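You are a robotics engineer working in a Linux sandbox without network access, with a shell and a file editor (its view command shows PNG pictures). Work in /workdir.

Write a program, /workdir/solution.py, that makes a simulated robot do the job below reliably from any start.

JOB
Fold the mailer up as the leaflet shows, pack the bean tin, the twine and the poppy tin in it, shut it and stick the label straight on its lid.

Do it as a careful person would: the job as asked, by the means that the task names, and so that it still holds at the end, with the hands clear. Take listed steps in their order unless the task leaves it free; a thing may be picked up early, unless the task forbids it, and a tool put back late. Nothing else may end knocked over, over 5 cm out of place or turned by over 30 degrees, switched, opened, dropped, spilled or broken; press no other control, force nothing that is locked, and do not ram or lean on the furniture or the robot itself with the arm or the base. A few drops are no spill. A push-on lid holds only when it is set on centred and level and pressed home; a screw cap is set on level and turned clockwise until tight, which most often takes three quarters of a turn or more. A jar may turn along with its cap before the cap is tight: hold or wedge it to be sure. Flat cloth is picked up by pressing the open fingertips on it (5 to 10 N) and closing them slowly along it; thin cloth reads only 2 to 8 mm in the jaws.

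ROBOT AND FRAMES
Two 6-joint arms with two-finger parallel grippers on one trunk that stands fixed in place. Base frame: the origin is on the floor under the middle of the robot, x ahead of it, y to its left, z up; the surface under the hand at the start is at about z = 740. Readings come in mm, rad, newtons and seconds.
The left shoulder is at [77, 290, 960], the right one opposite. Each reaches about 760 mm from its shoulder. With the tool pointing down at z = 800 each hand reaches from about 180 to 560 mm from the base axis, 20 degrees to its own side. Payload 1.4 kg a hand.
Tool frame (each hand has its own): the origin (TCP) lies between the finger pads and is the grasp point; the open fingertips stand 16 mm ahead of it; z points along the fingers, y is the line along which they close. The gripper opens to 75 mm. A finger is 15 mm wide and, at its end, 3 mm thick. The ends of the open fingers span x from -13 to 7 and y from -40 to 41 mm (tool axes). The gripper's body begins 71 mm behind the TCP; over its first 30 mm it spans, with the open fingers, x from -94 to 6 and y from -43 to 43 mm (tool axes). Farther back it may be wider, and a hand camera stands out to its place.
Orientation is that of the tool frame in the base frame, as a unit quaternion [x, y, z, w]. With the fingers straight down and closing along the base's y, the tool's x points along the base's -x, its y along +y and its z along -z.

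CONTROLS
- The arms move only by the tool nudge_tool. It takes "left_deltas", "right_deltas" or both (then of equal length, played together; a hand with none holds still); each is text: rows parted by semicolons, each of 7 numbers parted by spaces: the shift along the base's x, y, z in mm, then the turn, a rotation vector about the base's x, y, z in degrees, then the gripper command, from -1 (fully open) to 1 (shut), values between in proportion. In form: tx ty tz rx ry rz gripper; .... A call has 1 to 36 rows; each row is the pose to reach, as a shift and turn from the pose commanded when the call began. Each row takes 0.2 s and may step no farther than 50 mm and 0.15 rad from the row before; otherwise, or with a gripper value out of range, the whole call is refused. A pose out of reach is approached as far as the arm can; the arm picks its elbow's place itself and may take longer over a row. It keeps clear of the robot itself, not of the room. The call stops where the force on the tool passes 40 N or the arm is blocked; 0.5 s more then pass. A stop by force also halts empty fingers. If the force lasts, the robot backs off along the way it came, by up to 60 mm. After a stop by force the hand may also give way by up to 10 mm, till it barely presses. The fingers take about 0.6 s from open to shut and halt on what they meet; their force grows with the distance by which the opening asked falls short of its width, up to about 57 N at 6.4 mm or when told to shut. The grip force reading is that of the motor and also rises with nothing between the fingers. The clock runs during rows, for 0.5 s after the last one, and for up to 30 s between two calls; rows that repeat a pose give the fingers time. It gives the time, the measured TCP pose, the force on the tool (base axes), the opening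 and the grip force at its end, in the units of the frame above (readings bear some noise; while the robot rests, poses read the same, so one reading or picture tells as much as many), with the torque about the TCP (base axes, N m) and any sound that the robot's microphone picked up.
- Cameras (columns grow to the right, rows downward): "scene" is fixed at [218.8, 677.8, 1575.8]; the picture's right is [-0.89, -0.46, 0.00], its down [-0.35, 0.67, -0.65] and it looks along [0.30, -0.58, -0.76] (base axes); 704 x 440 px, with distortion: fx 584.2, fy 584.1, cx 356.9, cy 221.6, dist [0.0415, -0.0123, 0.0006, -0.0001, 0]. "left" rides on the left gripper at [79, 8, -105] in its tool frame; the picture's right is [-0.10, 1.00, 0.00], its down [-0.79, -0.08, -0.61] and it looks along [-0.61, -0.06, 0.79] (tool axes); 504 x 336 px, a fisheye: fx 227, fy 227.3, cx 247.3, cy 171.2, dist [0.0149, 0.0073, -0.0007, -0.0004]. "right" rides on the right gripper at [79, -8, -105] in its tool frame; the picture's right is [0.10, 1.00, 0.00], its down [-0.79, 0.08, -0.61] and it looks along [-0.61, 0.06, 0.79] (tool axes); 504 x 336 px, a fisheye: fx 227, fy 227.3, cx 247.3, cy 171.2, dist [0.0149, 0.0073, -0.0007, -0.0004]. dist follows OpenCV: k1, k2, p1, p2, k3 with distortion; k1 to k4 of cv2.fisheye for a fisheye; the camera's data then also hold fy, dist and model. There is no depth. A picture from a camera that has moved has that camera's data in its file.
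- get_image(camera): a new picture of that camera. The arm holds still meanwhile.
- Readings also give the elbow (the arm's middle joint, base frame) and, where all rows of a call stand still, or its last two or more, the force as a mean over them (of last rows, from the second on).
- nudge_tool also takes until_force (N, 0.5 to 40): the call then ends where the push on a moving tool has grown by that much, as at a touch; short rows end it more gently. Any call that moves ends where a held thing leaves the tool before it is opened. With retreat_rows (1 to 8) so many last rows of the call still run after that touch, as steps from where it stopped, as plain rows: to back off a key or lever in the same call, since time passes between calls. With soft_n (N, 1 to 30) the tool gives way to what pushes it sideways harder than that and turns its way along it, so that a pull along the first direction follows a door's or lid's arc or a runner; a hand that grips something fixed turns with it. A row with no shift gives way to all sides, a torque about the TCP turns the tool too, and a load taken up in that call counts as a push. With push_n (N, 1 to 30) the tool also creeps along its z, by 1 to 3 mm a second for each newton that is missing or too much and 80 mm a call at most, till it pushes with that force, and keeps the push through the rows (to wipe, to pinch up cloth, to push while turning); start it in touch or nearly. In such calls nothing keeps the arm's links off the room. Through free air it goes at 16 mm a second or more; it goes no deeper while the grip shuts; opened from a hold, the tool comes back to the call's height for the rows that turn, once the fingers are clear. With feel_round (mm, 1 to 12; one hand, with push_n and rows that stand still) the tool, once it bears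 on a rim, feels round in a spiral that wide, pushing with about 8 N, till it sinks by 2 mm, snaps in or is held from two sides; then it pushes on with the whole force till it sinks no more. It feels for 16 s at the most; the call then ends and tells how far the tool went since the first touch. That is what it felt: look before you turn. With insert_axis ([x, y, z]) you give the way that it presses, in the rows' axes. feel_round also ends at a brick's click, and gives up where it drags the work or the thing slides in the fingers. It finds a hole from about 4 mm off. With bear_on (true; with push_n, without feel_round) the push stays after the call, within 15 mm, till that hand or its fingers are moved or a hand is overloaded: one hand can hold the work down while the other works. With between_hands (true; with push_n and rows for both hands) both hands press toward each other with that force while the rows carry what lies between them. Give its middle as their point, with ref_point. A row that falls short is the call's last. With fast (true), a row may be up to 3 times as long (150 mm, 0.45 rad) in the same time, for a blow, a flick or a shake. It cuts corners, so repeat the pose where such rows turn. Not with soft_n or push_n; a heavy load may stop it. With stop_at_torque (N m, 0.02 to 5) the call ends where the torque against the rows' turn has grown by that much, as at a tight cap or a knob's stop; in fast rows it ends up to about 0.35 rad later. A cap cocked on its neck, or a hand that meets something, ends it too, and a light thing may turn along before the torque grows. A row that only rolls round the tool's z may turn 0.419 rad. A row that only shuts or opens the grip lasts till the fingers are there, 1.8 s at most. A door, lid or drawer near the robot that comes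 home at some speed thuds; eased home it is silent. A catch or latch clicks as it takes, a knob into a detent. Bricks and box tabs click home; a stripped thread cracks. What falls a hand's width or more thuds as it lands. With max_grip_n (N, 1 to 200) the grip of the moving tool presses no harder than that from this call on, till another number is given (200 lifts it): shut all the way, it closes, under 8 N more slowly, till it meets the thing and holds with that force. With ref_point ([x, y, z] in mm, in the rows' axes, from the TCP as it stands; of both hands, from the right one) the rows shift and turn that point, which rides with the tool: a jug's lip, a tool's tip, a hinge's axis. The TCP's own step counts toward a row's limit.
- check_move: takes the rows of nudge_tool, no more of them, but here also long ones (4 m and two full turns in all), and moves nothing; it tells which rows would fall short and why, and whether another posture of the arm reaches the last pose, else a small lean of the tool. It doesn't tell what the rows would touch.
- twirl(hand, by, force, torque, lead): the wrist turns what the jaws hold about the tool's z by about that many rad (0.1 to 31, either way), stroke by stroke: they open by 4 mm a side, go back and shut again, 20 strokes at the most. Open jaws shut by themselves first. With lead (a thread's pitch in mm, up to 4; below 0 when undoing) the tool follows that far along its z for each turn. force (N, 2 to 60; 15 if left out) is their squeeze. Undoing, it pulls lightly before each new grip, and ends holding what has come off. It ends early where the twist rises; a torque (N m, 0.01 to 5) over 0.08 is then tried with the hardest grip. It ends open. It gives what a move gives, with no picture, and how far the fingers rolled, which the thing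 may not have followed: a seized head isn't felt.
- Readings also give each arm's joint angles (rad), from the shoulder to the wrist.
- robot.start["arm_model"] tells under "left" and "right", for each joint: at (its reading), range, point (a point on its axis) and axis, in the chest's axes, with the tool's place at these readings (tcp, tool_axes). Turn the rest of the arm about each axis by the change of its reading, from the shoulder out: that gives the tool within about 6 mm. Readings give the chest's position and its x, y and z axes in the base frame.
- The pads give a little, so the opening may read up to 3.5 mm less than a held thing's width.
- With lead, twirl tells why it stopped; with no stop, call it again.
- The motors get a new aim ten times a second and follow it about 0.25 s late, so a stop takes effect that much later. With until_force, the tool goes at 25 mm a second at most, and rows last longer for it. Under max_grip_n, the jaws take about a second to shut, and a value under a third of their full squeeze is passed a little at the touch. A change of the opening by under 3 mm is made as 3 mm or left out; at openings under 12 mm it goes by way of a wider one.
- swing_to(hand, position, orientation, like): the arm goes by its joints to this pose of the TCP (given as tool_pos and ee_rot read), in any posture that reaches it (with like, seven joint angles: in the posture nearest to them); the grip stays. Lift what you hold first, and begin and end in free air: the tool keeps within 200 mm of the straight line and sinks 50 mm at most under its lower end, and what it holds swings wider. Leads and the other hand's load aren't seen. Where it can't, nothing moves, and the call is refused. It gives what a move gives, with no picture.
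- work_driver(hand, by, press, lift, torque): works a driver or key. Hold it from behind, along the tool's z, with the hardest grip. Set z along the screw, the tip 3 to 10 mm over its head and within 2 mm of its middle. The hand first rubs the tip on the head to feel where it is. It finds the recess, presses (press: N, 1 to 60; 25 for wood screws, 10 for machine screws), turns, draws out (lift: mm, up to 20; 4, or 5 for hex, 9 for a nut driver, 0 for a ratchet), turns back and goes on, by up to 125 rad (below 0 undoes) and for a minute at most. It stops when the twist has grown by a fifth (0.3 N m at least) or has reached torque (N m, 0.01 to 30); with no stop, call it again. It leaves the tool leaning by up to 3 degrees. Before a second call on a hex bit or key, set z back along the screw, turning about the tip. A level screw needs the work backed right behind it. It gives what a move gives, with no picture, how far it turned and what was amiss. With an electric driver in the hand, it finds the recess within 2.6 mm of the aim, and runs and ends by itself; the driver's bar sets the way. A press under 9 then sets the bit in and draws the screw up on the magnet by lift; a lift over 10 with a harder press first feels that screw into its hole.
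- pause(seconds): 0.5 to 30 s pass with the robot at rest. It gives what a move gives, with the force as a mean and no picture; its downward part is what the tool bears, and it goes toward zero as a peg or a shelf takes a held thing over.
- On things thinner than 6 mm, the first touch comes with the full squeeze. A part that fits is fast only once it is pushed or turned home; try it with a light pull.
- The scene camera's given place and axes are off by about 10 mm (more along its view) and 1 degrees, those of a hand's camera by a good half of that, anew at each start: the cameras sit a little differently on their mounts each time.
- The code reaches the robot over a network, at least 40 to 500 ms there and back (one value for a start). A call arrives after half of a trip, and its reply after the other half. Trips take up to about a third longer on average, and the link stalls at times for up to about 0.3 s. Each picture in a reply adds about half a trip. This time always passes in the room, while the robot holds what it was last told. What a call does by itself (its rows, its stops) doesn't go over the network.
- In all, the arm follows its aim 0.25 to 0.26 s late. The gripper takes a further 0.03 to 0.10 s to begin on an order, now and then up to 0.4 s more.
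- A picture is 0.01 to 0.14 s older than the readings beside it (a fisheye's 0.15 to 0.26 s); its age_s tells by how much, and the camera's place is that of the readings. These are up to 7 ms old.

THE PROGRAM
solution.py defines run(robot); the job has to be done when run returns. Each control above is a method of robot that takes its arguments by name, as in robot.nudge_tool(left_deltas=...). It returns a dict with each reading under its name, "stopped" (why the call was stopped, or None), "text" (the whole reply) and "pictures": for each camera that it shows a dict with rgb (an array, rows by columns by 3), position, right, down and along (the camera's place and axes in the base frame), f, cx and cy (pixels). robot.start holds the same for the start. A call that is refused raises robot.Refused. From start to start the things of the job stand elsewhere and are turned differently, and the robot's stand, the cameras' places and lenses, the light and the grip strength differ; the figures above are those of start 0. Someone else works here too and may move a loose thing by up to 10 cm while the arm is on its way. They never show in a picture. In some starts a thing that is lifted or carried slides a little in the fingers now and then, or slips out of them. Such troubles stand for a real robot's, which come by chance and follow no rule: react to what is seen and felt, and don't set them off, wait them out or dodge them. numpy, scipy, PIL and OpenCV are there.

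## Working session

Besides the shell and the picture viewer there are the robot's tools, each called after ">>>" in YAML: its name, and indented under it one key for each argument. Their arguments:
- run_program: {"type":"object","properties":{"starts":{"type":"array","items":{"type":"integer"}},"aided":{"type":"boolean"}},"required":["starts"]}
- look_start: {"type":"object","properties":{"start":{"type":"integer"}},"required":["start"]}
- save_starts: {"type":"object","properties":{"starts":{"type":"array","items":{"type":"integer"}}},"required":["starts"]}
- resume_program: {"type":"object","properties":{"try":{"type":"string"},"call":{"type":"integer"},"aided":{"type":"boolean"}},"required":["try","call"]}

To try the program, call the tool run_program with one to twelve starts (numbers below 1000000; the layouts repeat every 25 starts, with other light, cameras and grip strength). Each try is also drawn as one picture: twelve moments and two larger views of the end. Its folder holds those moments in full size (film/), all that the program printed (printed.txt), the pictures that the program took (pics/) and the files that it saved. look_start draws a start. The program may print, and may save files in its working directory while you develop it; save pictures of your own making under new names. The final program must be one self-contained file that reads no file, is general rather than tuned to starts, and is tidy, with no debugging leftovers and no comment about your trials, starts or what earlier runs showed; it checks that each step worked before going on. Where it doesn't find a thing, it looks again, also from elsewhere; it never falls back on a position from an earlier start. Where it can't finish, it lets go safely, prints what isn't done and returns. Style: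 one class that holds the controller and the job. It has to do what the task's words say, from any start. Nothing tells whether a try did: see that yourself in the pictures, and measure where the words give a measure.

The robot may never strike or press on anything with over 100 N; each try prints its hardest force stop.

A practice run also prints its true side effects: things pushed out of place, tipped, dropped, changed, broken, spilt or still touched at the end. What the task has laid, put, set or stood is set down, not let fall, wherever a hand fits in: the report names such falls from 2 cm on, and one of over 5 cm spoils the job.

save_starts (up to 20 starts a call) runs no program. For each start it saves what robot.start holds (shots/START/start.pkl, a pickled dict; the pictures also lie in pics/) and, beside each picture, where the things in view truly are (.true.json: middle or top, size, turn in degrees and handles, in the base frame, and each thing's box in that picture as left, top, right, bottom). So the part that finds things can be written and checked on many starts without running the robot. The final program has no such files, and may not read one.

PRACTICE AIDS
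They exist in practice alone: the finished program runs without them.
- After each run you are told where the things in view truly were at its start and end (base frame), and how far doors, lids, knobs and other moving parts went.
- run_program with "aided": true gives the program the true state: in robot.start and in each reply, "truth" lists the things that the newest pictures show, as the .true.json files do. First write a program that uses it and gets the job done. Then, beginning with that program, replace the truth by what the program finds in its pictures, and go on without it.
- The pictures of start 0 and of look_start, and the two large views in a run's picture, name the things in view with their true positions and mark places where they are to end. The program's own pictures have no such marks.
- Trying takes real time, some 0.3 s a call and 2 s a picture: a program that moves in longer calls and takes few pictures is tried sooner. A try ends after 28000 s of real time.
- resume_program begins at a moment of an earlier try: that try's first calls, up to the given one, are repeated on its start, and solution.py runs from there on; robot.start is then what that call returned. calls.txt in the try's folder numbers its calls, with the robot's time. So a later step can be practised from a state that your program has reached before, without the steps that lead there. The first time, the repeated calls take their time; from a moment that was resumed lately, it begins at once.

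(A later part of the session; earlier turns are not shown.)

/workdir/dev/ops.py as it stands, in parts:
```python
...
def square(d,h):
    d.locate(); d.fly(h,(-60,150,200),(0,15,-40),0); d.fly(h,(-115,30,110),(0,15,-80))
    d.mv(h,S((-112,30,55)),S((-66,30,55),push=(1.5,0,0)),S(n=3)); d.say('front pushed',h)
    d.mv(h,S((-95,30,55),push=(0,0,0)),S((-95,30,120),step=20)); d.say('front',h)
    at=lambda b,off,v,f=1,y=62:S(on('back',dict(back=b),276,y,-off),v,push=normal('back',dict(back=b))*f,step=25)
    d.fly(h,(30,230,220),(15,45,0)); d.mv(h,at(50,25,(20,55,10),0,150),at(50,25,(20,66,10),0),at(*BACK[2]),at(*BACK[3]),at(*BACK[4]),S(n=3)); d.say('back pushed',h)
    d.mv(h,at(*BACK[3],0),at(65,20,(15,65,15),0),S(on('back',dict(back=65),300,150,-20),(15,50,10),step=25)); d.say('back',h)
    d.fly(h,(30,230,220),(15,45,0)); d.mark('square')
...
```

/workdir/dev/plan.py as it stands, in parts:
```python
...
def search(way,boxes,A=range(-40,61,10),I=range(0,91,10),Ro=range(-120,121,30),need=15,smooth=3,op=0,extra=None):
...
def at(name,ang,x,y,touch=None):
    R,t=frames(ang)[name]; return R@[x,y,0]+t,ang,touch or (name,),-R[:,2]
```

>>> resume_program:
  try: "029_start1"
  call: 129
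  aided: true

```text
start 1: the program ran to its end; ended at 414 s after 31 calls; force stops 0; side effects: seed box is still touched; seed box left front ear is still touched; picture: runs/032_start1/film.png
truly, at the start (base frame, mm): mailer middle [372.0, -52.0, 741.0], turned -90.0 degrees; bean tin middle [578.0, -306.0, 748.0], turned -135.0 degrees; mailer inside top [376.0, -52.0, 743.0], turned -90.0 degrees; twine middle [727.0, -370.0, 749.0], turned 165.0 degrees; poppy tin middle [491.0, -406.0, 748.0], turned 135.0 degrees; label middle [456.0, 309.0, 815.0], turned -59.0 degrees; mailer left front ear middle [276.0, 71.0, 741.0], turned to -0.0 degrees (shut 90.0, open 0.0); mailer front wall middle [275.0, -52.0, 741.0], turned to 0.0 degrees (shut 90.0, open 0.0); mailer left outer wall middle [373.0, 83.0, 741.0], turned to 0.0 degrees (shut 90.0, open 0.0); mailer left wall top middle [373.0, 123.0, 741.0], turned to 0.0 degrees (shut 90.0, open 0.0); mailer left inner wall middle [373.0, 162.0, 741.0], turned to 0.0 degrees (shut 90.0, open 0.0); mailer left back ear middle [469.0, 70.0, 741.0], turned to 0.0 degrees (shut 90.0, open 0.0); mailer right front ear middle [275.0, -175.0, 741.0], turned to -0.0 degrees (shut 90.0, open 0.0); mailer back wall middle [470.0, -53.0, 741.0], turned to -0.0 degrees (shut 90.0, open 0.0); mailer right outer wall middle [372.0, -187.0, 741.0], turned to 0.0 degrees (shut 90.0, open 0.0); mailer right wall top middle [372.0, -227.0, 741.0], turned to 0.0 degrees (shut 90.0, open 0.0)
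truly, at the end (base frame, mm): mailer middle [396.0, -41.0, 741.0], turned -87.0 degrees; bean tin middle [578.0, -306.0, 748.0], turned -135.0 degrees; mailer inside top [400.0, -41.0, 743.0], turned -87.0 degrees; twine middle [727.0, -370.0, 749.0], turned 165.0 degrees; poppy tin middle [491.0, -406.0, 748.0], turned 135.0 degrees; label middle [456.0, 309.0, 815.0], turned -59.0 degrees; mailer front wall middle [327.0, -45.0, 777.0], turned to 78.3 degrees (shut 90.0, open 0.0); mailer left front ear middle [349.0, 49.0, 782.0], turned to 95.4 degrees (shut 90.0, open 0.0); mailer right inner wall middle [403.0, -161.0, 830.0], turned to 66.6 degrees (shut 90.0, open 0.0); mailer left back ear middle [432.0, 54.0, 782.0], turned to 94.1 degrees (shut 90.0, open 0.0); mailer right front ear middle [360.0, -139.0, 782.0], turned to 88.7 degrees (shut 90.0, open 0.0); mailer left outer wall middle [388.0, 94.0, 742.0], turned to 0.1 degrees (shut 90.0, open 0.0); mailer back wall middle [465.0, -37.0, 777.0], turned to 77.3 degrees (shut 90.0, open 0.0); mailer right wall top middle [404.0, -185.0, 802.0], turned to 17.2 degrees (shut 90.0, open 0.0); mailer right outer wall middle [403.0, -162.0, 770.0], turned to 52.0 degrees (shut 90.0, open 0.0); mailer right lid wing middle [482.0, -150.0, 873.0], turned to -1.2 degrees (shut 90.0, open 0.0)
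truly, parts that move: mailer left front ear turns from 90 (shut) to 0 (open) degrees: -0 at the start, -0 to 96.3 on the way, 95.4 at the end; mailer front wall turns from 90 (shut) to 0 (open) degrees: 0 at the start, 0 to 92.2 on the way, 78.3 at the end; mailer left outer wall turns from 90 (shut) to 0 (open) degrees: 0 at the start, 0 to 0.1 on the way, 0.1 at the end; mailer left wall top turns from 90 (shut) to 0 (open) degrees: 0 at the start, -0.4 to 0 on the way, -0.4 at the end; mailer left inner wall turns from 90 (shut) to 0 (open) degrees: 0 at the start, 0 to 12.6 on the way, 12.6 at the end; mailer left back ear turns from 90 (shut) to 0 (open) degrees: 0 at the start, 0 to 94.2 on the way, 94.1 at the end; mailer right front ear turns from 90 (shut) to 0 (open) degrees: -0 at the start, -0 to 108.1 on the way, 88.7 at the end; mailer back wall turns from 90 (shut) to 0 (open) degrees: -0 at the start, -0 to 78.4 on the way, 77.3 at the end
```

```bash
cd /workdir; cat $(ls -d runs/* | tail -1)/dbg.txt
```

```text
132 341s front pushed l at [-65.  29.  58.] err [ 1. -1.  3.] F [-9.  6.  2.] op 0 back=54 front=92 Lbe=94 Lfe=96 Rbe=88 Rfe=90 Rinner=23 (393, -40, 742, 2, 0)
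133 343s front l at [-91.  27. 125.] err [ 4. -3.  5.] F [-0. -1. -4.] op 0 front=76 
135 353s back pushed l at [ 34.  64. 214.] err [-2.  2.  1.] F [ 9.  0. -0.] op 0 lid=14 Rlidwing=-8 
136 356s back l at [187. 149. 220.] err [ 7. -1. 12.] F [-13.  -1.  -2.] op 0 back=77 Rlidwing=-1 
MARK square call 137
141 368s held l at [-27.  30.   3.] err [-12.   2.  -0.] F [ 1. -4. 21.] op 15 lid=11 (394, -42, 742, 2, 0)
143 374s hook r at [-14. 235.   5.] err [-2. -5.  2.] F [ 6. -7. -4.] op 0  (394, -42, 742, 3, 0)
144 381s up r at [-13.  47. 125.] err [-1. -6. -1.] F [-5. -2.  0.] op 0 Rinner=42 Router=90 Rtop=9 (395, -41, 742, 3, 0)
145 385s rest r at [-10. 235.  84.] err [ 2.  5. -6.] F [-7.  6.  2.] op 0 Rinner=25 Router=43 Rtop=1 
MARK raisedr call 145
146 388s (215, 85) r at [-12. 237.  51.] err [-4.  1. -3.] F [-1.  2.  3.] op 75  
147 390s (165, 95) r at [-10. 184.  65.] err [-2. -3.  0.] F [ 6. -4. -4.] op 75 Router=49 
148 392s (125, 108) r at [-10. 145.  79.] err [-2. -2.  1.] F [ 6. -4. -3.] op 75 Router=70 
149 394s (98, 114) r at [-10. 117.  84.] err [-1. -3.  1.] F [ 7. -4. -4.] op 75 Rinner=27 Router=83 Rtop=3 
150 395s (80, 110) r at [-11.  99.  81.] err [-3. -1.  0.] F [ 7. -4. -3.] op 72 Rbe=90 Rinner=30 Router=90 
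151 397s (70, 99) r at [-11.  90.  77.] err [-2. -0.  2.] F [ 6. -4. -2.] op 62 Rbe=102 Rfe=103 Rinner=40 Router=93 Rtop=9 
152 399s (66, 85) r at [-11.  85.  73.] err [-1. -3.  6.] F [ 6. -2. -0.] op 55 Rbe=107 Rfe=108 Rinner=53 Rtop=15 (395, -41, 741, 3, 0)
153 400s (67, 66) r at [-11.  82.  66.] err [-1. -5.  9.] F [ 4. -0.  1.] op 44 Rinner=78 Rtop=22 
154 402s (74, 50) r at [-9. 81. 59.] err [ 2. -9. 12.] F [-7. -4.  8.] op 34 Rbe=100 Rfe=100 Rinner=105 Rtop=18 
155 404s (84, 38) r at [-9. 87. 52.] err [ 3. -7. 14.] F [-7. -6. 10.] op 25 Rbe=90 Rfe=90 Rinner=117 Router=90 Rtop=28 (396, -41, 741, 3, 0)
156 406s pinched r at [-8. 88. 51.] err [ 4. -8. 21.] F [-8. -8. 16.] op 24 front=78 Rinner=115 Rtop=33 
157 409s hard r at [-8. 89. 51.] err [ 4. -7. 21.] F [-7. -6. 14.] op 20 Rtop=37 
158 411s opened r at [-6. 85. 37.] err [  6. -10.   7.] F [-2. -1.  5.] op 40 Rtop=30 
159 413s out r at [-36.  91. 126.] err [ 6. -4.  6.] F [ 0. -1. -4.] op 40 Rinner=67 Router=52 Rtop=17 
MARK rollr call 159
```

```bash
cd /workdir/dev
cat > p1.py <<'E'
from plan import *
boxes=[(375,40,0),(365,-20,3),(388,90,-3),(388,-20,3),(365,90,-3)]
base=dict(front=18,innerL=20,innerR=20)
for r,y in((62,70),(62,50)):
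    print('radial',r)
    way=[at('back',dict(base,back=b),61.3+r,y,('back','bearL')) for b in(62,80,100,120,140,155,165)]
    search(way,boxes,I=range(10,81,10),A=range(-50,21,10),Ro=range(-120,121,20))
E
time OMP_NUM_THREADS=1 python3 p1.py
```

```text
radial 62
[113.  70.  42.] [10 80  0] clear 2 body off 26 ik 0.13 body 99 [ 0.   1.1  1.7 -0.3  0.2  0.6]
[90. 70. 58.] [ 0 70 20] clear 5 f- off 18 ik 0.32 body 99 [0.  1.1 1.5 0.5 0.4 0.4]
[65. 70. 64.] [ 0 70 20] clear 6 f+ off 14 ik 0.32 body 99 [0.  1.  1.7 0.4 0.4 0.4]
[47. 70. 64.] [-10  60  80] clear 11 body off 20 ik 0.35 body 99 [0.  1.  1.7 0.8 0.5 1.3]
[23. 70. 51.] [-10  50  80] clear 14 f- off 15 ik 0.32 body 99 [0.1 0.8 1.8 0.6 0.7 1.4]
[12. 70. 42.] [-10  50  80] clear 12 body off 17 ik 0.31 body 99 [0.1 0.8 1.9 0.6 0.7 1.4]
[ 3. 70. 22.] [-10  40  80] clear 8 f+ off 6 ik 0.28 body 99 [0.1 0.8 1.9 0.5 0.9 1.5]
radial 62
[107.  50.  46.] [-10  60  40] clear -6 f+ off 18 ik 0.08 body 99 [0.1 1.2 1.1 0.9 0.5 0.7]
[83. 50. 59.] [-10  60  20] clear -0 f+ off 11 ik 0.22 body 99 [0.1 1.1 1.3 0.9 0.5 0.4]
[59. 50. 63.] [-10  60  20] clear 1 f+ off 8 ik 0.34 body 99 [0.1 1.  1.4 0.8 0.5 0.4]
[38. 50. 58.] [-20  50  80] clear 8 f+ off 9 ik 0.27 body 99 [0.1 1.  1.5 1.  0.7 1.3]
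[23. 50. 51.] [-20  50  80] clear 13 f- off 15 ik 0.34 body 99 [0.1 1.  1.6 0.9 0.7 1.4]
[13. 50. 43.] [-10  50  80] clear 15 f- off 19 ik 0.23 body 99 [0.1 0.8 1.9 0.5 0.7 1.5]
[ 7. 50. 35.] [-10  50  80] clear 11 f- off 20 ik 0.22 body 99 [0.1 0.8 1.9 0.5 0.7 1.5]
real	0m12.258s
user	0m12.061s
sys	0m0.088s
```

```bash
cd /workdir/dev; ls; wc -l core.py ctl.py geo.py box.py ops.py; cat core.py
```

```text
box.py
cal_004_start1_left.pkl
cal_004_start1_right.pkl
chk.py
core.py
ctl.py
d1.py
dry.py
e10.py
e11.py
e2.py
e3.py
e4.py
e5.py
e6.py
e7.py
e8.py
e9.py
fit_004_start1.pkl
fits.pkl
flat.py
geo.py
kin.py
m.sh
mk.sh
mosaic.npy
ops.py
p1.py
plan.py
sheet.py
t1.py
t10.py
t11.py
t2.py
t3.py
t4.py
t5.py
t6.py
t7.py
t8.py
t9.py
  138 core.py
  100 ctl.py
   26 geo.py
   68 box.py
   99 ops.py
  431 total
import numpy as np, cv2, time, pickle, json
from scipy.spatial.transform import Rotation as Rot
np.set_printoptions(precision=1,suppress=True,linewidth=160)
HANDS=('left','right')
SIDE={'left':1,'right':-1}
QLO=np.array([-2.583,-1.536,0.035,-1.536,0.035,-2.059]); QHI=np.array([3.019,2.059,3.054,1.536,3.107,2.059])
def unit(v):
    v=np.asarray(v,float); return v/np.linalg.norm(v)
def rv(v): return Rot.from_rotvec(v).as_matrix()
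def rx(a): c,s=np.cos(a),np.sin(a); return np.array([[1,0,0],[0,c,-s],[0,s,c]])
def ry(a): c,s=np.cos(a),np.sin(a); return np.array([[c,0,s],[0,1,0],[-s,0,c]])
def rz(a): c,s=np.cos(a),np.sin(a); return np.array([[c,-s,0],[s,c,0],[0,0,1]])
def logr(R): return Rot.from_matrix(R).as_rotvec()
D=np.radians
TOOL0=np.array([[0,0,1.],[0,1,0],[-1,0,0]])
L1=264.; L2=np.hypot(245,60); A2=np.arctan2(60,245); L3=74.; L4=166.4; OFF=44.
def fk(h,q,full=False):
    s=SIDE[h]; R1=rz(-s*q[0]); p1=np.array([60.2,300.*s,960]); p2=p1+R1@[20,0,0]
    R2=R1@ry(q[1]); p3=p2+R2@[0,0,L1]
    R3=R2@ry(q[2]-np.pi/2); p4=p3+R3@[245,0,60]
    R4=R3@ry(q[3]); w=p4+R4@[L3,0,0]
    R5=R4@rz(s*(q[4]-np.pi/2)); R=R5@rx(-s*q[5])@TOOL0
    p=w+R@[OFF,0,L4]
    if full: return p,R,np.array([p1,p2,p3,p4,w,w]),np.array([[0,0,-s],R1[:,1],R1[:,1],R1[:,1],s*R4[:,2],-s*R5[:,0]])
    return p,R
def ik(h,p,R):
    """joint angles and margin to the limits (rad; below 0: out of reach)"""
    s=SIDE[h]; w=p-R@[OFF,0,L4]-[60.2,300.*s,960]
    yaw=np.arctan2(w[1],w[0]); Rl=rz(-yaw)@R; z=Rl[:,2]
    b=np.arcsin(np.clip(z[1],-1,1)); phi=np.arctan2(-z[2],z[0])
    M=(ry(phi)@rz(b)).T@Rl@TOOL0.T; roll=np.arctan2(M[2,1],M[1,1])
    r=np.hypot(w[0],w[1])-20-L3*np.cos(phi); hh=w[2]+L3*np.sin(phi); d=np.hypot(r,hh)
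    c=(d*d-L1*L1-L2*L2)/(2*L1*L2); over=(L1+L2-d)/100
    e=np.arccos(np.clip(c,-1,1))
    q2=np.arctan2(r,hh)-np.arctan2(L2*np.sin(e),L1+L2*np.cos(e)); q3=e+A2
    q=np.array([-s*yaw,q2,q3,phi-q2-q3+np.pi/2,np.pi/2+s*b,-s*roll])
    return q,min((q-QLO).min(),(QHI-q).min(),over)
def frame(z,y=None,x=None):
    z=unit(z)
    if y is not None:
        x=unit(np.cross(y,z)); y=np.cross(z,x)
    else:
        y=unit(np.cross(z,x)); x=np.cross(y,z)
    return np.column_stack([x,y,z])
CAMP={'left':np.array([79,8,-105.]),'right':np.array([79,-8,-105.])}
def camR(h):
    s=SIDE[h]; return frame([-0.607,-0.0615*s,0.792],x=[-0.1*s,0.995,0])
def project(pic,P,R=None,t=None):
    if R is None: R=np.column_stack([pic['right'],pic['down'],pic['along']]); t=np.array(pic['position'])
    X=(np.asarray(P,float)-t)@R; k=pic['dist']
    if pic['model']=='fisheye':
        r=np.hypot(X[...,0],X[...,1])+1e-9; th=np.arctan2(r,X[...,2]); t2=th*th
        s=th*(1+t2*(k[0]+t2*(k[1]+t2*(k[2]+t2*k[3]))))/r; x=X[...,0]*s; y=X[...,1]*s
    else:
        z=np.maximum(X[...,2],1e-6); a=X[...,0]/z; b=X[...,1]/z; r2=np.minimum(a*a+b*b,2); s=1+r2*(k[0]+r2*(k[1]+r2*k[4]))
        x=a*s+2*k[2]*a*b+k[3]*(r2+2*a*a); y=b*s+k[2]*(r2+2*b*b)+2*k[3]*a*b
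    return np.stack([pic['cx']+pic['f']*x,pic['cy']+pic['fy']*y],-1)
def rays(pic,uv):
    uv=np.asarray(uv,float); x=(uv[...,0]-pic['cx'])/pic['f']; y=(uv[...,1]-pic['cy'])/pic['fy']; k=pic['dist']
    if pic['model']=='fisheye':
        td=np.hypot(x,y)+1e-9; th=td.copy()
        for _ in range(6):
            t2=th*th; th=td/(1+t2*(k[0]+t2*(k[1]+t2*(k[2]+t2*k[3]))))
        s=np.sin(th)/td; return np.stack([x*s,y*s,np.cos(th)],-1)
    a,b=x.copy(),y.copy()
    for _ in range(6):
        r2=a*a+b*b; s=1+r2*(k[0]+r2*(k[1]+r2*k[4]))
        a,b=(x-2*k[2]*a*b-k[3]*(r2+2*a*a))/s,(y-k[2]*(r2+2*b*b)-2*k[3]*a*b)/s
    v=np.stack([a,b,np.ones_like(a)],-1); return v/np.linalg.norm(v,axis=-1,keepdims=True)
def campose(pic):
    R=np.column_stack([pic['right'],pic['down'],pic['along']]); u,_,v=np.linalg.svd(R)
    return u@v,np.array(pic['position'],float)
def q6(r,h): return np.array(r[h+'_joint angles'])[[0,1,3,4,5,6]]
def pose(r,h): return np.array(r[h+'_tool_pos'],float),Rot.from_quat(r[h+'_ee_rot']).as_matrix()
class Dev:
    def __init__(s,robot):
        s.robot=robot; s.r=robot.start; s.log=[]; s.moves=[]; s.truth={}
        s.cmd={h:pose(s.r,h) for h in HANDS}; s.g={h:1-2*s.r[h+'_opening']/75 for h in HANDS}
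        s.note(s.r)
    def note(s,r):
        for t in r.get('truth',[]): s.truth[t['name']]=t
    def pic(s,cam,tag=''):
        r=s.robot.get_image(camera=cam); s.note(r); p=r['pictures'][cam]
        s.log.append(dict(cam=cam,tag=tag,pic=p,r={k:v for k,v in s.r.items() if k not in('pictures',)},truth=r.get('truth'),cmd=dict(s.cmd),nm=len(s.moves)))
        return p
    def save(s): pickle.dump(s.log,open('log.pkl','wb')); pickle.dump(s.moves,open('moves.pkl','wb'))
    def go(s,h,p,R=None,g=None,step=40,rstep=0.13,hold=0,**kw):
        p0,R0=s.cmd[h]; p=np.array(p,float); R=R0 if R is None else R
        if g is not None: s.g[h]=g
        d=p-p0; w=logr(R@R0.T)
        n=int(max(np.linalg.norm(d)/step,np.linalg.norm(w)/rstep))+1
        if n>36-hold:
            s.go(h,p0+d/2,rv(w/2)@R0,g,step,rstep,**kw); return s.go(h,p,R,g,step,rstep,hold,**kw)
        m=min(ik(h,p0+d*k/n,rv(w*k/n)@R0)[1] for k in range(1,n+1))
        if m<0: print('unreachable',h,p,m)
        ks=list(range(1,n+1))+[n]*hold
        rows=';'.join(' '.join('%.2f'%v for v in [*(d*k/n),*np.degrees(w*k/n),np.clip(s.g[h],-1,1)]) for k in ks)
        s.r=s.robot.nudge_tool(**{h+'_deltas':rows},**kw); s.cmd[h]=(p,R)
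        ex=[l for l in s.r['text'].split('\n') if not l.startswith(('time','left_','right_','chest','left joints','right joints'))]
        if ex or s.r['stopped']: print('   >>',s.r['stopped'],ex)
        return s.r
    def rows(s,h,poses,g=None):
        p0,R0=s.cmd[h]
        return ';'.join(' '.join('%.2f'%v for v in [*(p-p0),*np.degrees(logr(R@R0.T)),np.clip(s.g[h],-1,1)]) for p,R in poses)
    def goq(s,h,q,hold=1,n=None,g=None,**kw):
        if g is not None: s.g[h]=g
        q0,_=ik(h,*s.cmd[h])
        if n is None:
            P=[fk(h,q0+(q-q0)*k/20) for k in range(21)]
            n=int(20*max(max(np.linalg.norm(a[0]-b[0])/45,np.linalg.norm(logr(a[1]@b[1].T))/0.14) for a,b in zip(P,P[1:])))+1
        if n+hold>36:
            s.goq(h,(q+q0)/2,0); return s.goq(h,q,hold)
        P=[fk(h,q0+(q-q0)*k/n) for k in list(range(1,n+1))+[n]*hold]
        s.r=s.robot.nudge_tool(**{h+'_deltas':s.rows(h,P)},**kw); s.cmd[h]=P[-1]
        ex=[l for l in s.r['text'].split('\n') if not l.startswith(('time','left_','right_','chest','left joints','right joints','stops so'))]
        if ex or s.r['stopped']: print('   >>',s.r['stopped'],ex)
        s.moves.append((h,q,q6(s.r,h),s.r[h+'_force'],s.r[h+'_moment']))
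        return s.r
    def swing(s,h,p,R):
        q,m=ik(h,np.array(p,float),R)
        if m<0: print('unreachable',h,p,m); return None
        try: s.r=s.robot.swing_to(hand=h,position=[float(v) for v in p],orientation=[float(v) for v in Rot.from_matrix(R).as_quat()],like=[float(v) for v in np.insert(q,2,0)])
        except s.robot.Refused as e:
            print('refused',e); return None
        s.cmd[h]=(np.array(p,float),R); return s.r
    def err(s,h):
        p,R=pose(s.r,h); return p-s.cmd[h][0],np.degrees(logr(R@s.cmd[h][1].T))
def aim(h,p,tilt=0,roll=0,side=0):
    """tool frame leaning outward by tilt, rolled by roll"""
    yaw=np.arctan2(p[1]-300*SIDE[h],p[0]-60)
    return rz(yaw)@ry(D(90-tilt))@rz(D(side))@rx(D(roll))@TOOL0
def watchdog(sec):
    import threading, os, _thread
    def stop():
        _thread.interrupt_main(); time.sleep(30); os._exit(1)
    t=threading.Timer(sec,stop); t.daemon=True; t.start(); return t
def dbg(*a):
    with open('dbg.txt','a') as f: print(*a,file=f)
```

```bash
cd /workdir/dev; cat ctl.py geo.py
```

```text
PLAY=np.array([9,29,20,18,17,18])*1e-3; BIAS=np.array([0,-4,-2,0,0,0])*1e-3
KP=np.array([80,80,80,10,10,10.])
TIP=np.array([-3,0,16.])
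def grav(h,q):
    p,R,P,A=fk(h,q,True)
    com=np.array([(P[1]+P[2])/2,(P[2]+P[3])/2,(P[3]+P[4])/2,P[4]+R[:,2]*20,P[4]+R[:,2]*80+R[:,0]*5]); m=np.array([1.47,0.98,0.47,0.40,0.7])
    tau=np.zeros(6)
    for j in range(1,6):
        d=m[j-1:]@(com[j-1:]-P[j])/1000; tau[j]=-9.81*(A[j,0]*d[1]-A[j,1]*d[0])
    return tau
class Ctl(Dev):
    def __init__(s,robot,cal):
        super().__init__(robot); s.x=cal; s.lead={h:np.zeros(6) for h in HANDS}; s.q={h:q6(s.r,h) for h in HANDS}; s.F={h:np.zeros(6) for h in HANDS}
        s.want={h:s.model(h,s.q[h],s.lead[h]) for h in HANDS}; s.n=0; s.band={h:np.array([BIAS-PLAY,BIAS+PLAY]) for h in HANDS}
    def __getstate__(s): return {k:v for k,v in s.__dict__.items() if k not in('robot','log')}
    def keep(s):
        import os
        os.makedirs('st',exist_ok=True); pickle.dump(s.__getstate__(),open(f'st/{s.n}.pkl','wb'))
    def mark(s,name):
        dbg('MARK',name,'call',s.n); pickle.dump(s.__getstate__(),open(f'state_{s.n}.pkl','wb'))
    def pic(s,cam,tag=''):
        s.n+=1; p=super().pic(cam,tag); s.log[-1]['true']={h:s.now(h) for h in HANDS}; s.log[-1]['n']=s.n; return p
    def model(s,h,q,dirn):
        x=s.x[h]; tau=grav(h,q)
        p,R=fk(h,q+x[:6]+x[12:18]*tau+x[18:24]*dirn+x[24:30]*np.tanh(tau/0.1)+x[36:42]*(q-[0,.5,1.5,1,1.57,0]))
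        Rb=rv(x[33:36]); b=np.array([60,300*SIDE[h],900]); R=Rb@R
        return Rb@(p-b)+b+x[30:33]+R@TIP,R
    def now(s,h):
        q=ik(h,*pose(s.r,h))[0]; return s.model(h,q,np.tanh((ik(h,*s.cmd[h])[0]-q)/0.008))
    def solve(s,h,p,R,dirn):
        pn,Rn=p-R@TIP,R
        for _ in range(3):
            q,m=ik(h,pn,Rn); pt,Rt=s.model(h,q,dirn); dR=R@Rt.T; pn=pn+(p-R@TIP)-(pt-Rt@TIP); Rn=dR@Rn
        return ik(h,pn,Rn)
    def slack(s,h):
        lo,hi=s.band[h]; return (lo+hi)/2+s.lead[h]*(hi-lo)/2
    def anchor(s,h,turn=False):
        p,R=s.now(h); R=R if turn else s.want[h][1]; s.want[h]=(p,R); s.q[h]=s.solve(h,p,R,s.lead[h])[0]
    def play(s,plan,**kw):
        """plan: hand -> list of (q, grip, force)"""
        n=max(len(v) for v in plan.values()); poses={}
        for h,W in plan.items():
            W=W+[W[-1]]*(n-len(W)); out=[]
            for q,g,F in W:
                s.lead[h]=np.clip(s.lead[h]+(q-s.q[h])/0.002,-1,1); s.q[h]=q
                p,R,P,A=fk(h,q,True); tau=np.cross(A,(p+R@TIP-P)/1000)@F[:3]+A@F[3:]
                out.append((fk(h,np.clip(q+s.slack(h)+tau/KP,QLO+.01,QHI-.01)),g))
            poses[h]=out; s.F[h]=W[-1][2]
        fine={h:[] for h in poses}; last={h:s.cmd[h] for h in poses}
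        for k in range(n):
            m=int(max(max(np.linalg.norm(poses[h][k][0][0]-last[h][0])/48,np.linalg.norm(logr(poses[h][k][0][1]@last[h][1].T))/0.145) for h in poses))+1
            for h in poses:
                (p,R),g=poses[h][k]; p0,R0=last[h]; w=logr(R@R0.T)
                fine[h]+=[((p0+(p-p0)*i/m,rv(w*i/m)@R0),g) for i in range(1,m+1)]; last[h]=(p,R)
        n=len(fine[h])
        for a in range(0,n,36):
            args={}
            for h in fine:
                p0,R0=s.cmd[h]
                args[h+'_deltas']=';'.join(' '.join('%.2f'%v for v in [*(p-p0),*np.degrees(logr(R@R0.T)),g]) for (p,R),g in fine[h][a:a+36])
                s.cmd[h],s.g[h]=fine[h][a:a+36][-1]
            s.r=s.robot.nudge_tool(**args,**kw); s.n+=1; s.note(s.r)
            ex=[l for l in s.r['text'].split('\n') if not l.startswith(('time','left_','right_','chest','left joints','right joints','stops so'))]
            if ex or s.r['stopped']: dbg('   >>',s.robot.n,ex)
            if s.r['stopped'] or 'out of reach' in s.r['text']:
                if not s.r['stopped']: s.lost=getattr(s,'lost',set())|set(fine)
                for h in fine:
                    s.cmd[h]=pose(s.r,h); s.q[h]=q6(s.r,h); s.lead[h]*=0; s.want[h]=s.now(h); s.F[h]=np.zeros(6)
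                s.keep(); return False
        s.keep(); return True
    def track(s,h,way,step=10,rstep=0.1):
        """way: list of dict(p,R,g,F); straight lines between"""
        out=[]; p0,R0=s.want[h]; g=s.g[h]; F0=s.F[h]; q0=s.q[h]; lead=s.lead[h].copy()
        for w in way:
            p=np.array(w.get('p',p0),float); R=w.get('R',R0); g=w.get('g',g); F=np.r_[w.get('F',F0),0,0,0][:6]; d=logr(R@R0.T)
            n=max(int(max(np.linalg.norm(p-p0)/w.get('step',step),np.linalg.norm(d)/rstep))+1,w.get('n',1))
            for k in range(1,n+1):
                q,m=s.solve(h,p0+(p-p0)*k/n,rv(d*k/n)@R0,lead)
                if m<0: dbg('unreachable',h,p,m)
                lead=np.clip(lead+(q-q0)/0.002,-1,1); q0=q
                out.append((q,g,F0+(F-F0)*k/n))
            p0,R0,F0=p,R,F
        s.want[h]=(p0,R0); return out
    def joint(s,h,p,R,g=None):
        p=np.array(p,float); q,m=s.solve(h,p,R,np.zeros(6)); q0=s.q[h]; g=s.g[h] if g is None else g
        if m<0: dbg('unreachable',h,p,m)
        P=[fk(h,q0+(q-q0)*k/10) for k in range(11)]
        n=int(10*max(max(np.linalg.norm(a[0]-b[0])/40,np.linalg.norm(logr(a[1]@b[1].T))/0.12) for a,b in zip(P,P[1:])))+1
        s.want[h]=(p,R); return [(q0+(q-q0)*k/n,g,np.zeros(6)) for k in list(range(1,n+1))]
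    def to(s,h,p,R,g=None): return s.play({h:s.joint(h,p,R,g)})
    def do(s,h,*way,**kw):
        st={k:kw.pop(k) for k in('step','rstep') if k in kw}; return s.play({h:s.track(h,way,**st)},**kw)
    def rep(s,h,tag=''):
        p,R=s.now(h); dbg(s.n,tag,h,'at',p,'err',p-s.want[h][0],np.degrees(logr(R@s.want[h][1].T)),'F',s.r[h+'_force'],'op',s.r[h+'_opening'])
    def angles(s,*names):
        T={t['name']:t for t in s.r.get('truth',[])}
        m=T.get('mailer')
        dbg('      ',{k.replace('mailer ',''):t['now'] for k,t in T.items() if 'now' in t and abs(t['now'])>0.9},m and (m['centre'],m['yaw'],m['tilt']))
def resume(robot,path):
    s=Ctl.__new__(Ctl); s.__dict__.update(pickle.load(open(path,'rb'))); s.robot=robot; s.log=[]; s.r=robot.start; return s
NAT=np.diag([-1.,1,-1])
def lean(dx=0,dy=0,roll=0): return rv(D([dy,-dx,0]))@rz(D(roll))@NAT
def rect(x0,x1,y0,y1): return [(x0,y0),(x1,y0),(x1,y1),(x0,y1)]
def sym(half): return half+[(x,-y) for x,y in half[::-1]]
# name: parent, hinge point, hinge axis, outline
PANELS={'base':(None,None,None,rect(-61.3,61.3,-98.9,98.9)),
 'front':('base',(-61.3,0),(0,1),sym([(-61.3,95.2),(-134.3,95.2),(-134.3,10.6),(-126.8,7.3),(-123.8,.1)])),
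 'back':('base',(61.3,0),(0,-1),rect(61.3,134.2,-95.2,95.2)),
 'lid':('back',(134.2,0),(0,-1),rect(134.2,253.7,-87.2,87.2)),
 'tuck':('lid',(253.7,0),(0,-1),sym([(253.7,83),(305,82.3),(315.5,78),(319.7,68)]))}
for s_,n_ in((1,'L'),(-1,'R')):
    m_=lambda pts:[(x,s_*y) for x,y in pts]
    ear_=[(65,95.2),(65,150),(67.5,153.3),(118,153),(131,128),(133,95.2)]
    PANELS['fear'+n_]=('front',(0,s_*95.2),(s_,0),m_([(-x,y) for x,y in ear_]))
    PANELS['bear'+n_]=('back',(0,s_*95.2),(s_,0),m_(ear_))
    PANELS['wing'+n_]=('lid',(0,s_*87.2),(s_,0),m_([(137,87.2),(143,110),(160,132.5),(187,150.6),(223,150.6),(245,87.2)]))
    PANELS['outer'+n_]=('base',(0,s_*98.9),(s_,0),m_(rect(-62,62,98.9,171.8)))
    PANELS['top'+n_]=('outer'+n_,(0,s_*171.8),(s_,0),m_(rect(-58.7,58.7,171.8,178.5)))
    PANELS['inner'+n_]=('top'+n_,(0,s_*178.5),(s_,0),m_([(-58.5,178.5),(58.5,178.5),(56,249),(-56,249)]))
def frames(ang):
    F={}
    for n,(par,pt,ax,_) in PANELS.items():
        if par is None: F[n]=(np.eye(3),np.zeros(3)); continue
        R0,t0=F[par]; Rh=rv(np.r_[ax,0]*D(ang.get(n,0))); p=np.r_[pt,0.]
        F[n]=(R0@Rh,t0+R0@(p-Rh@p))
    return F
```

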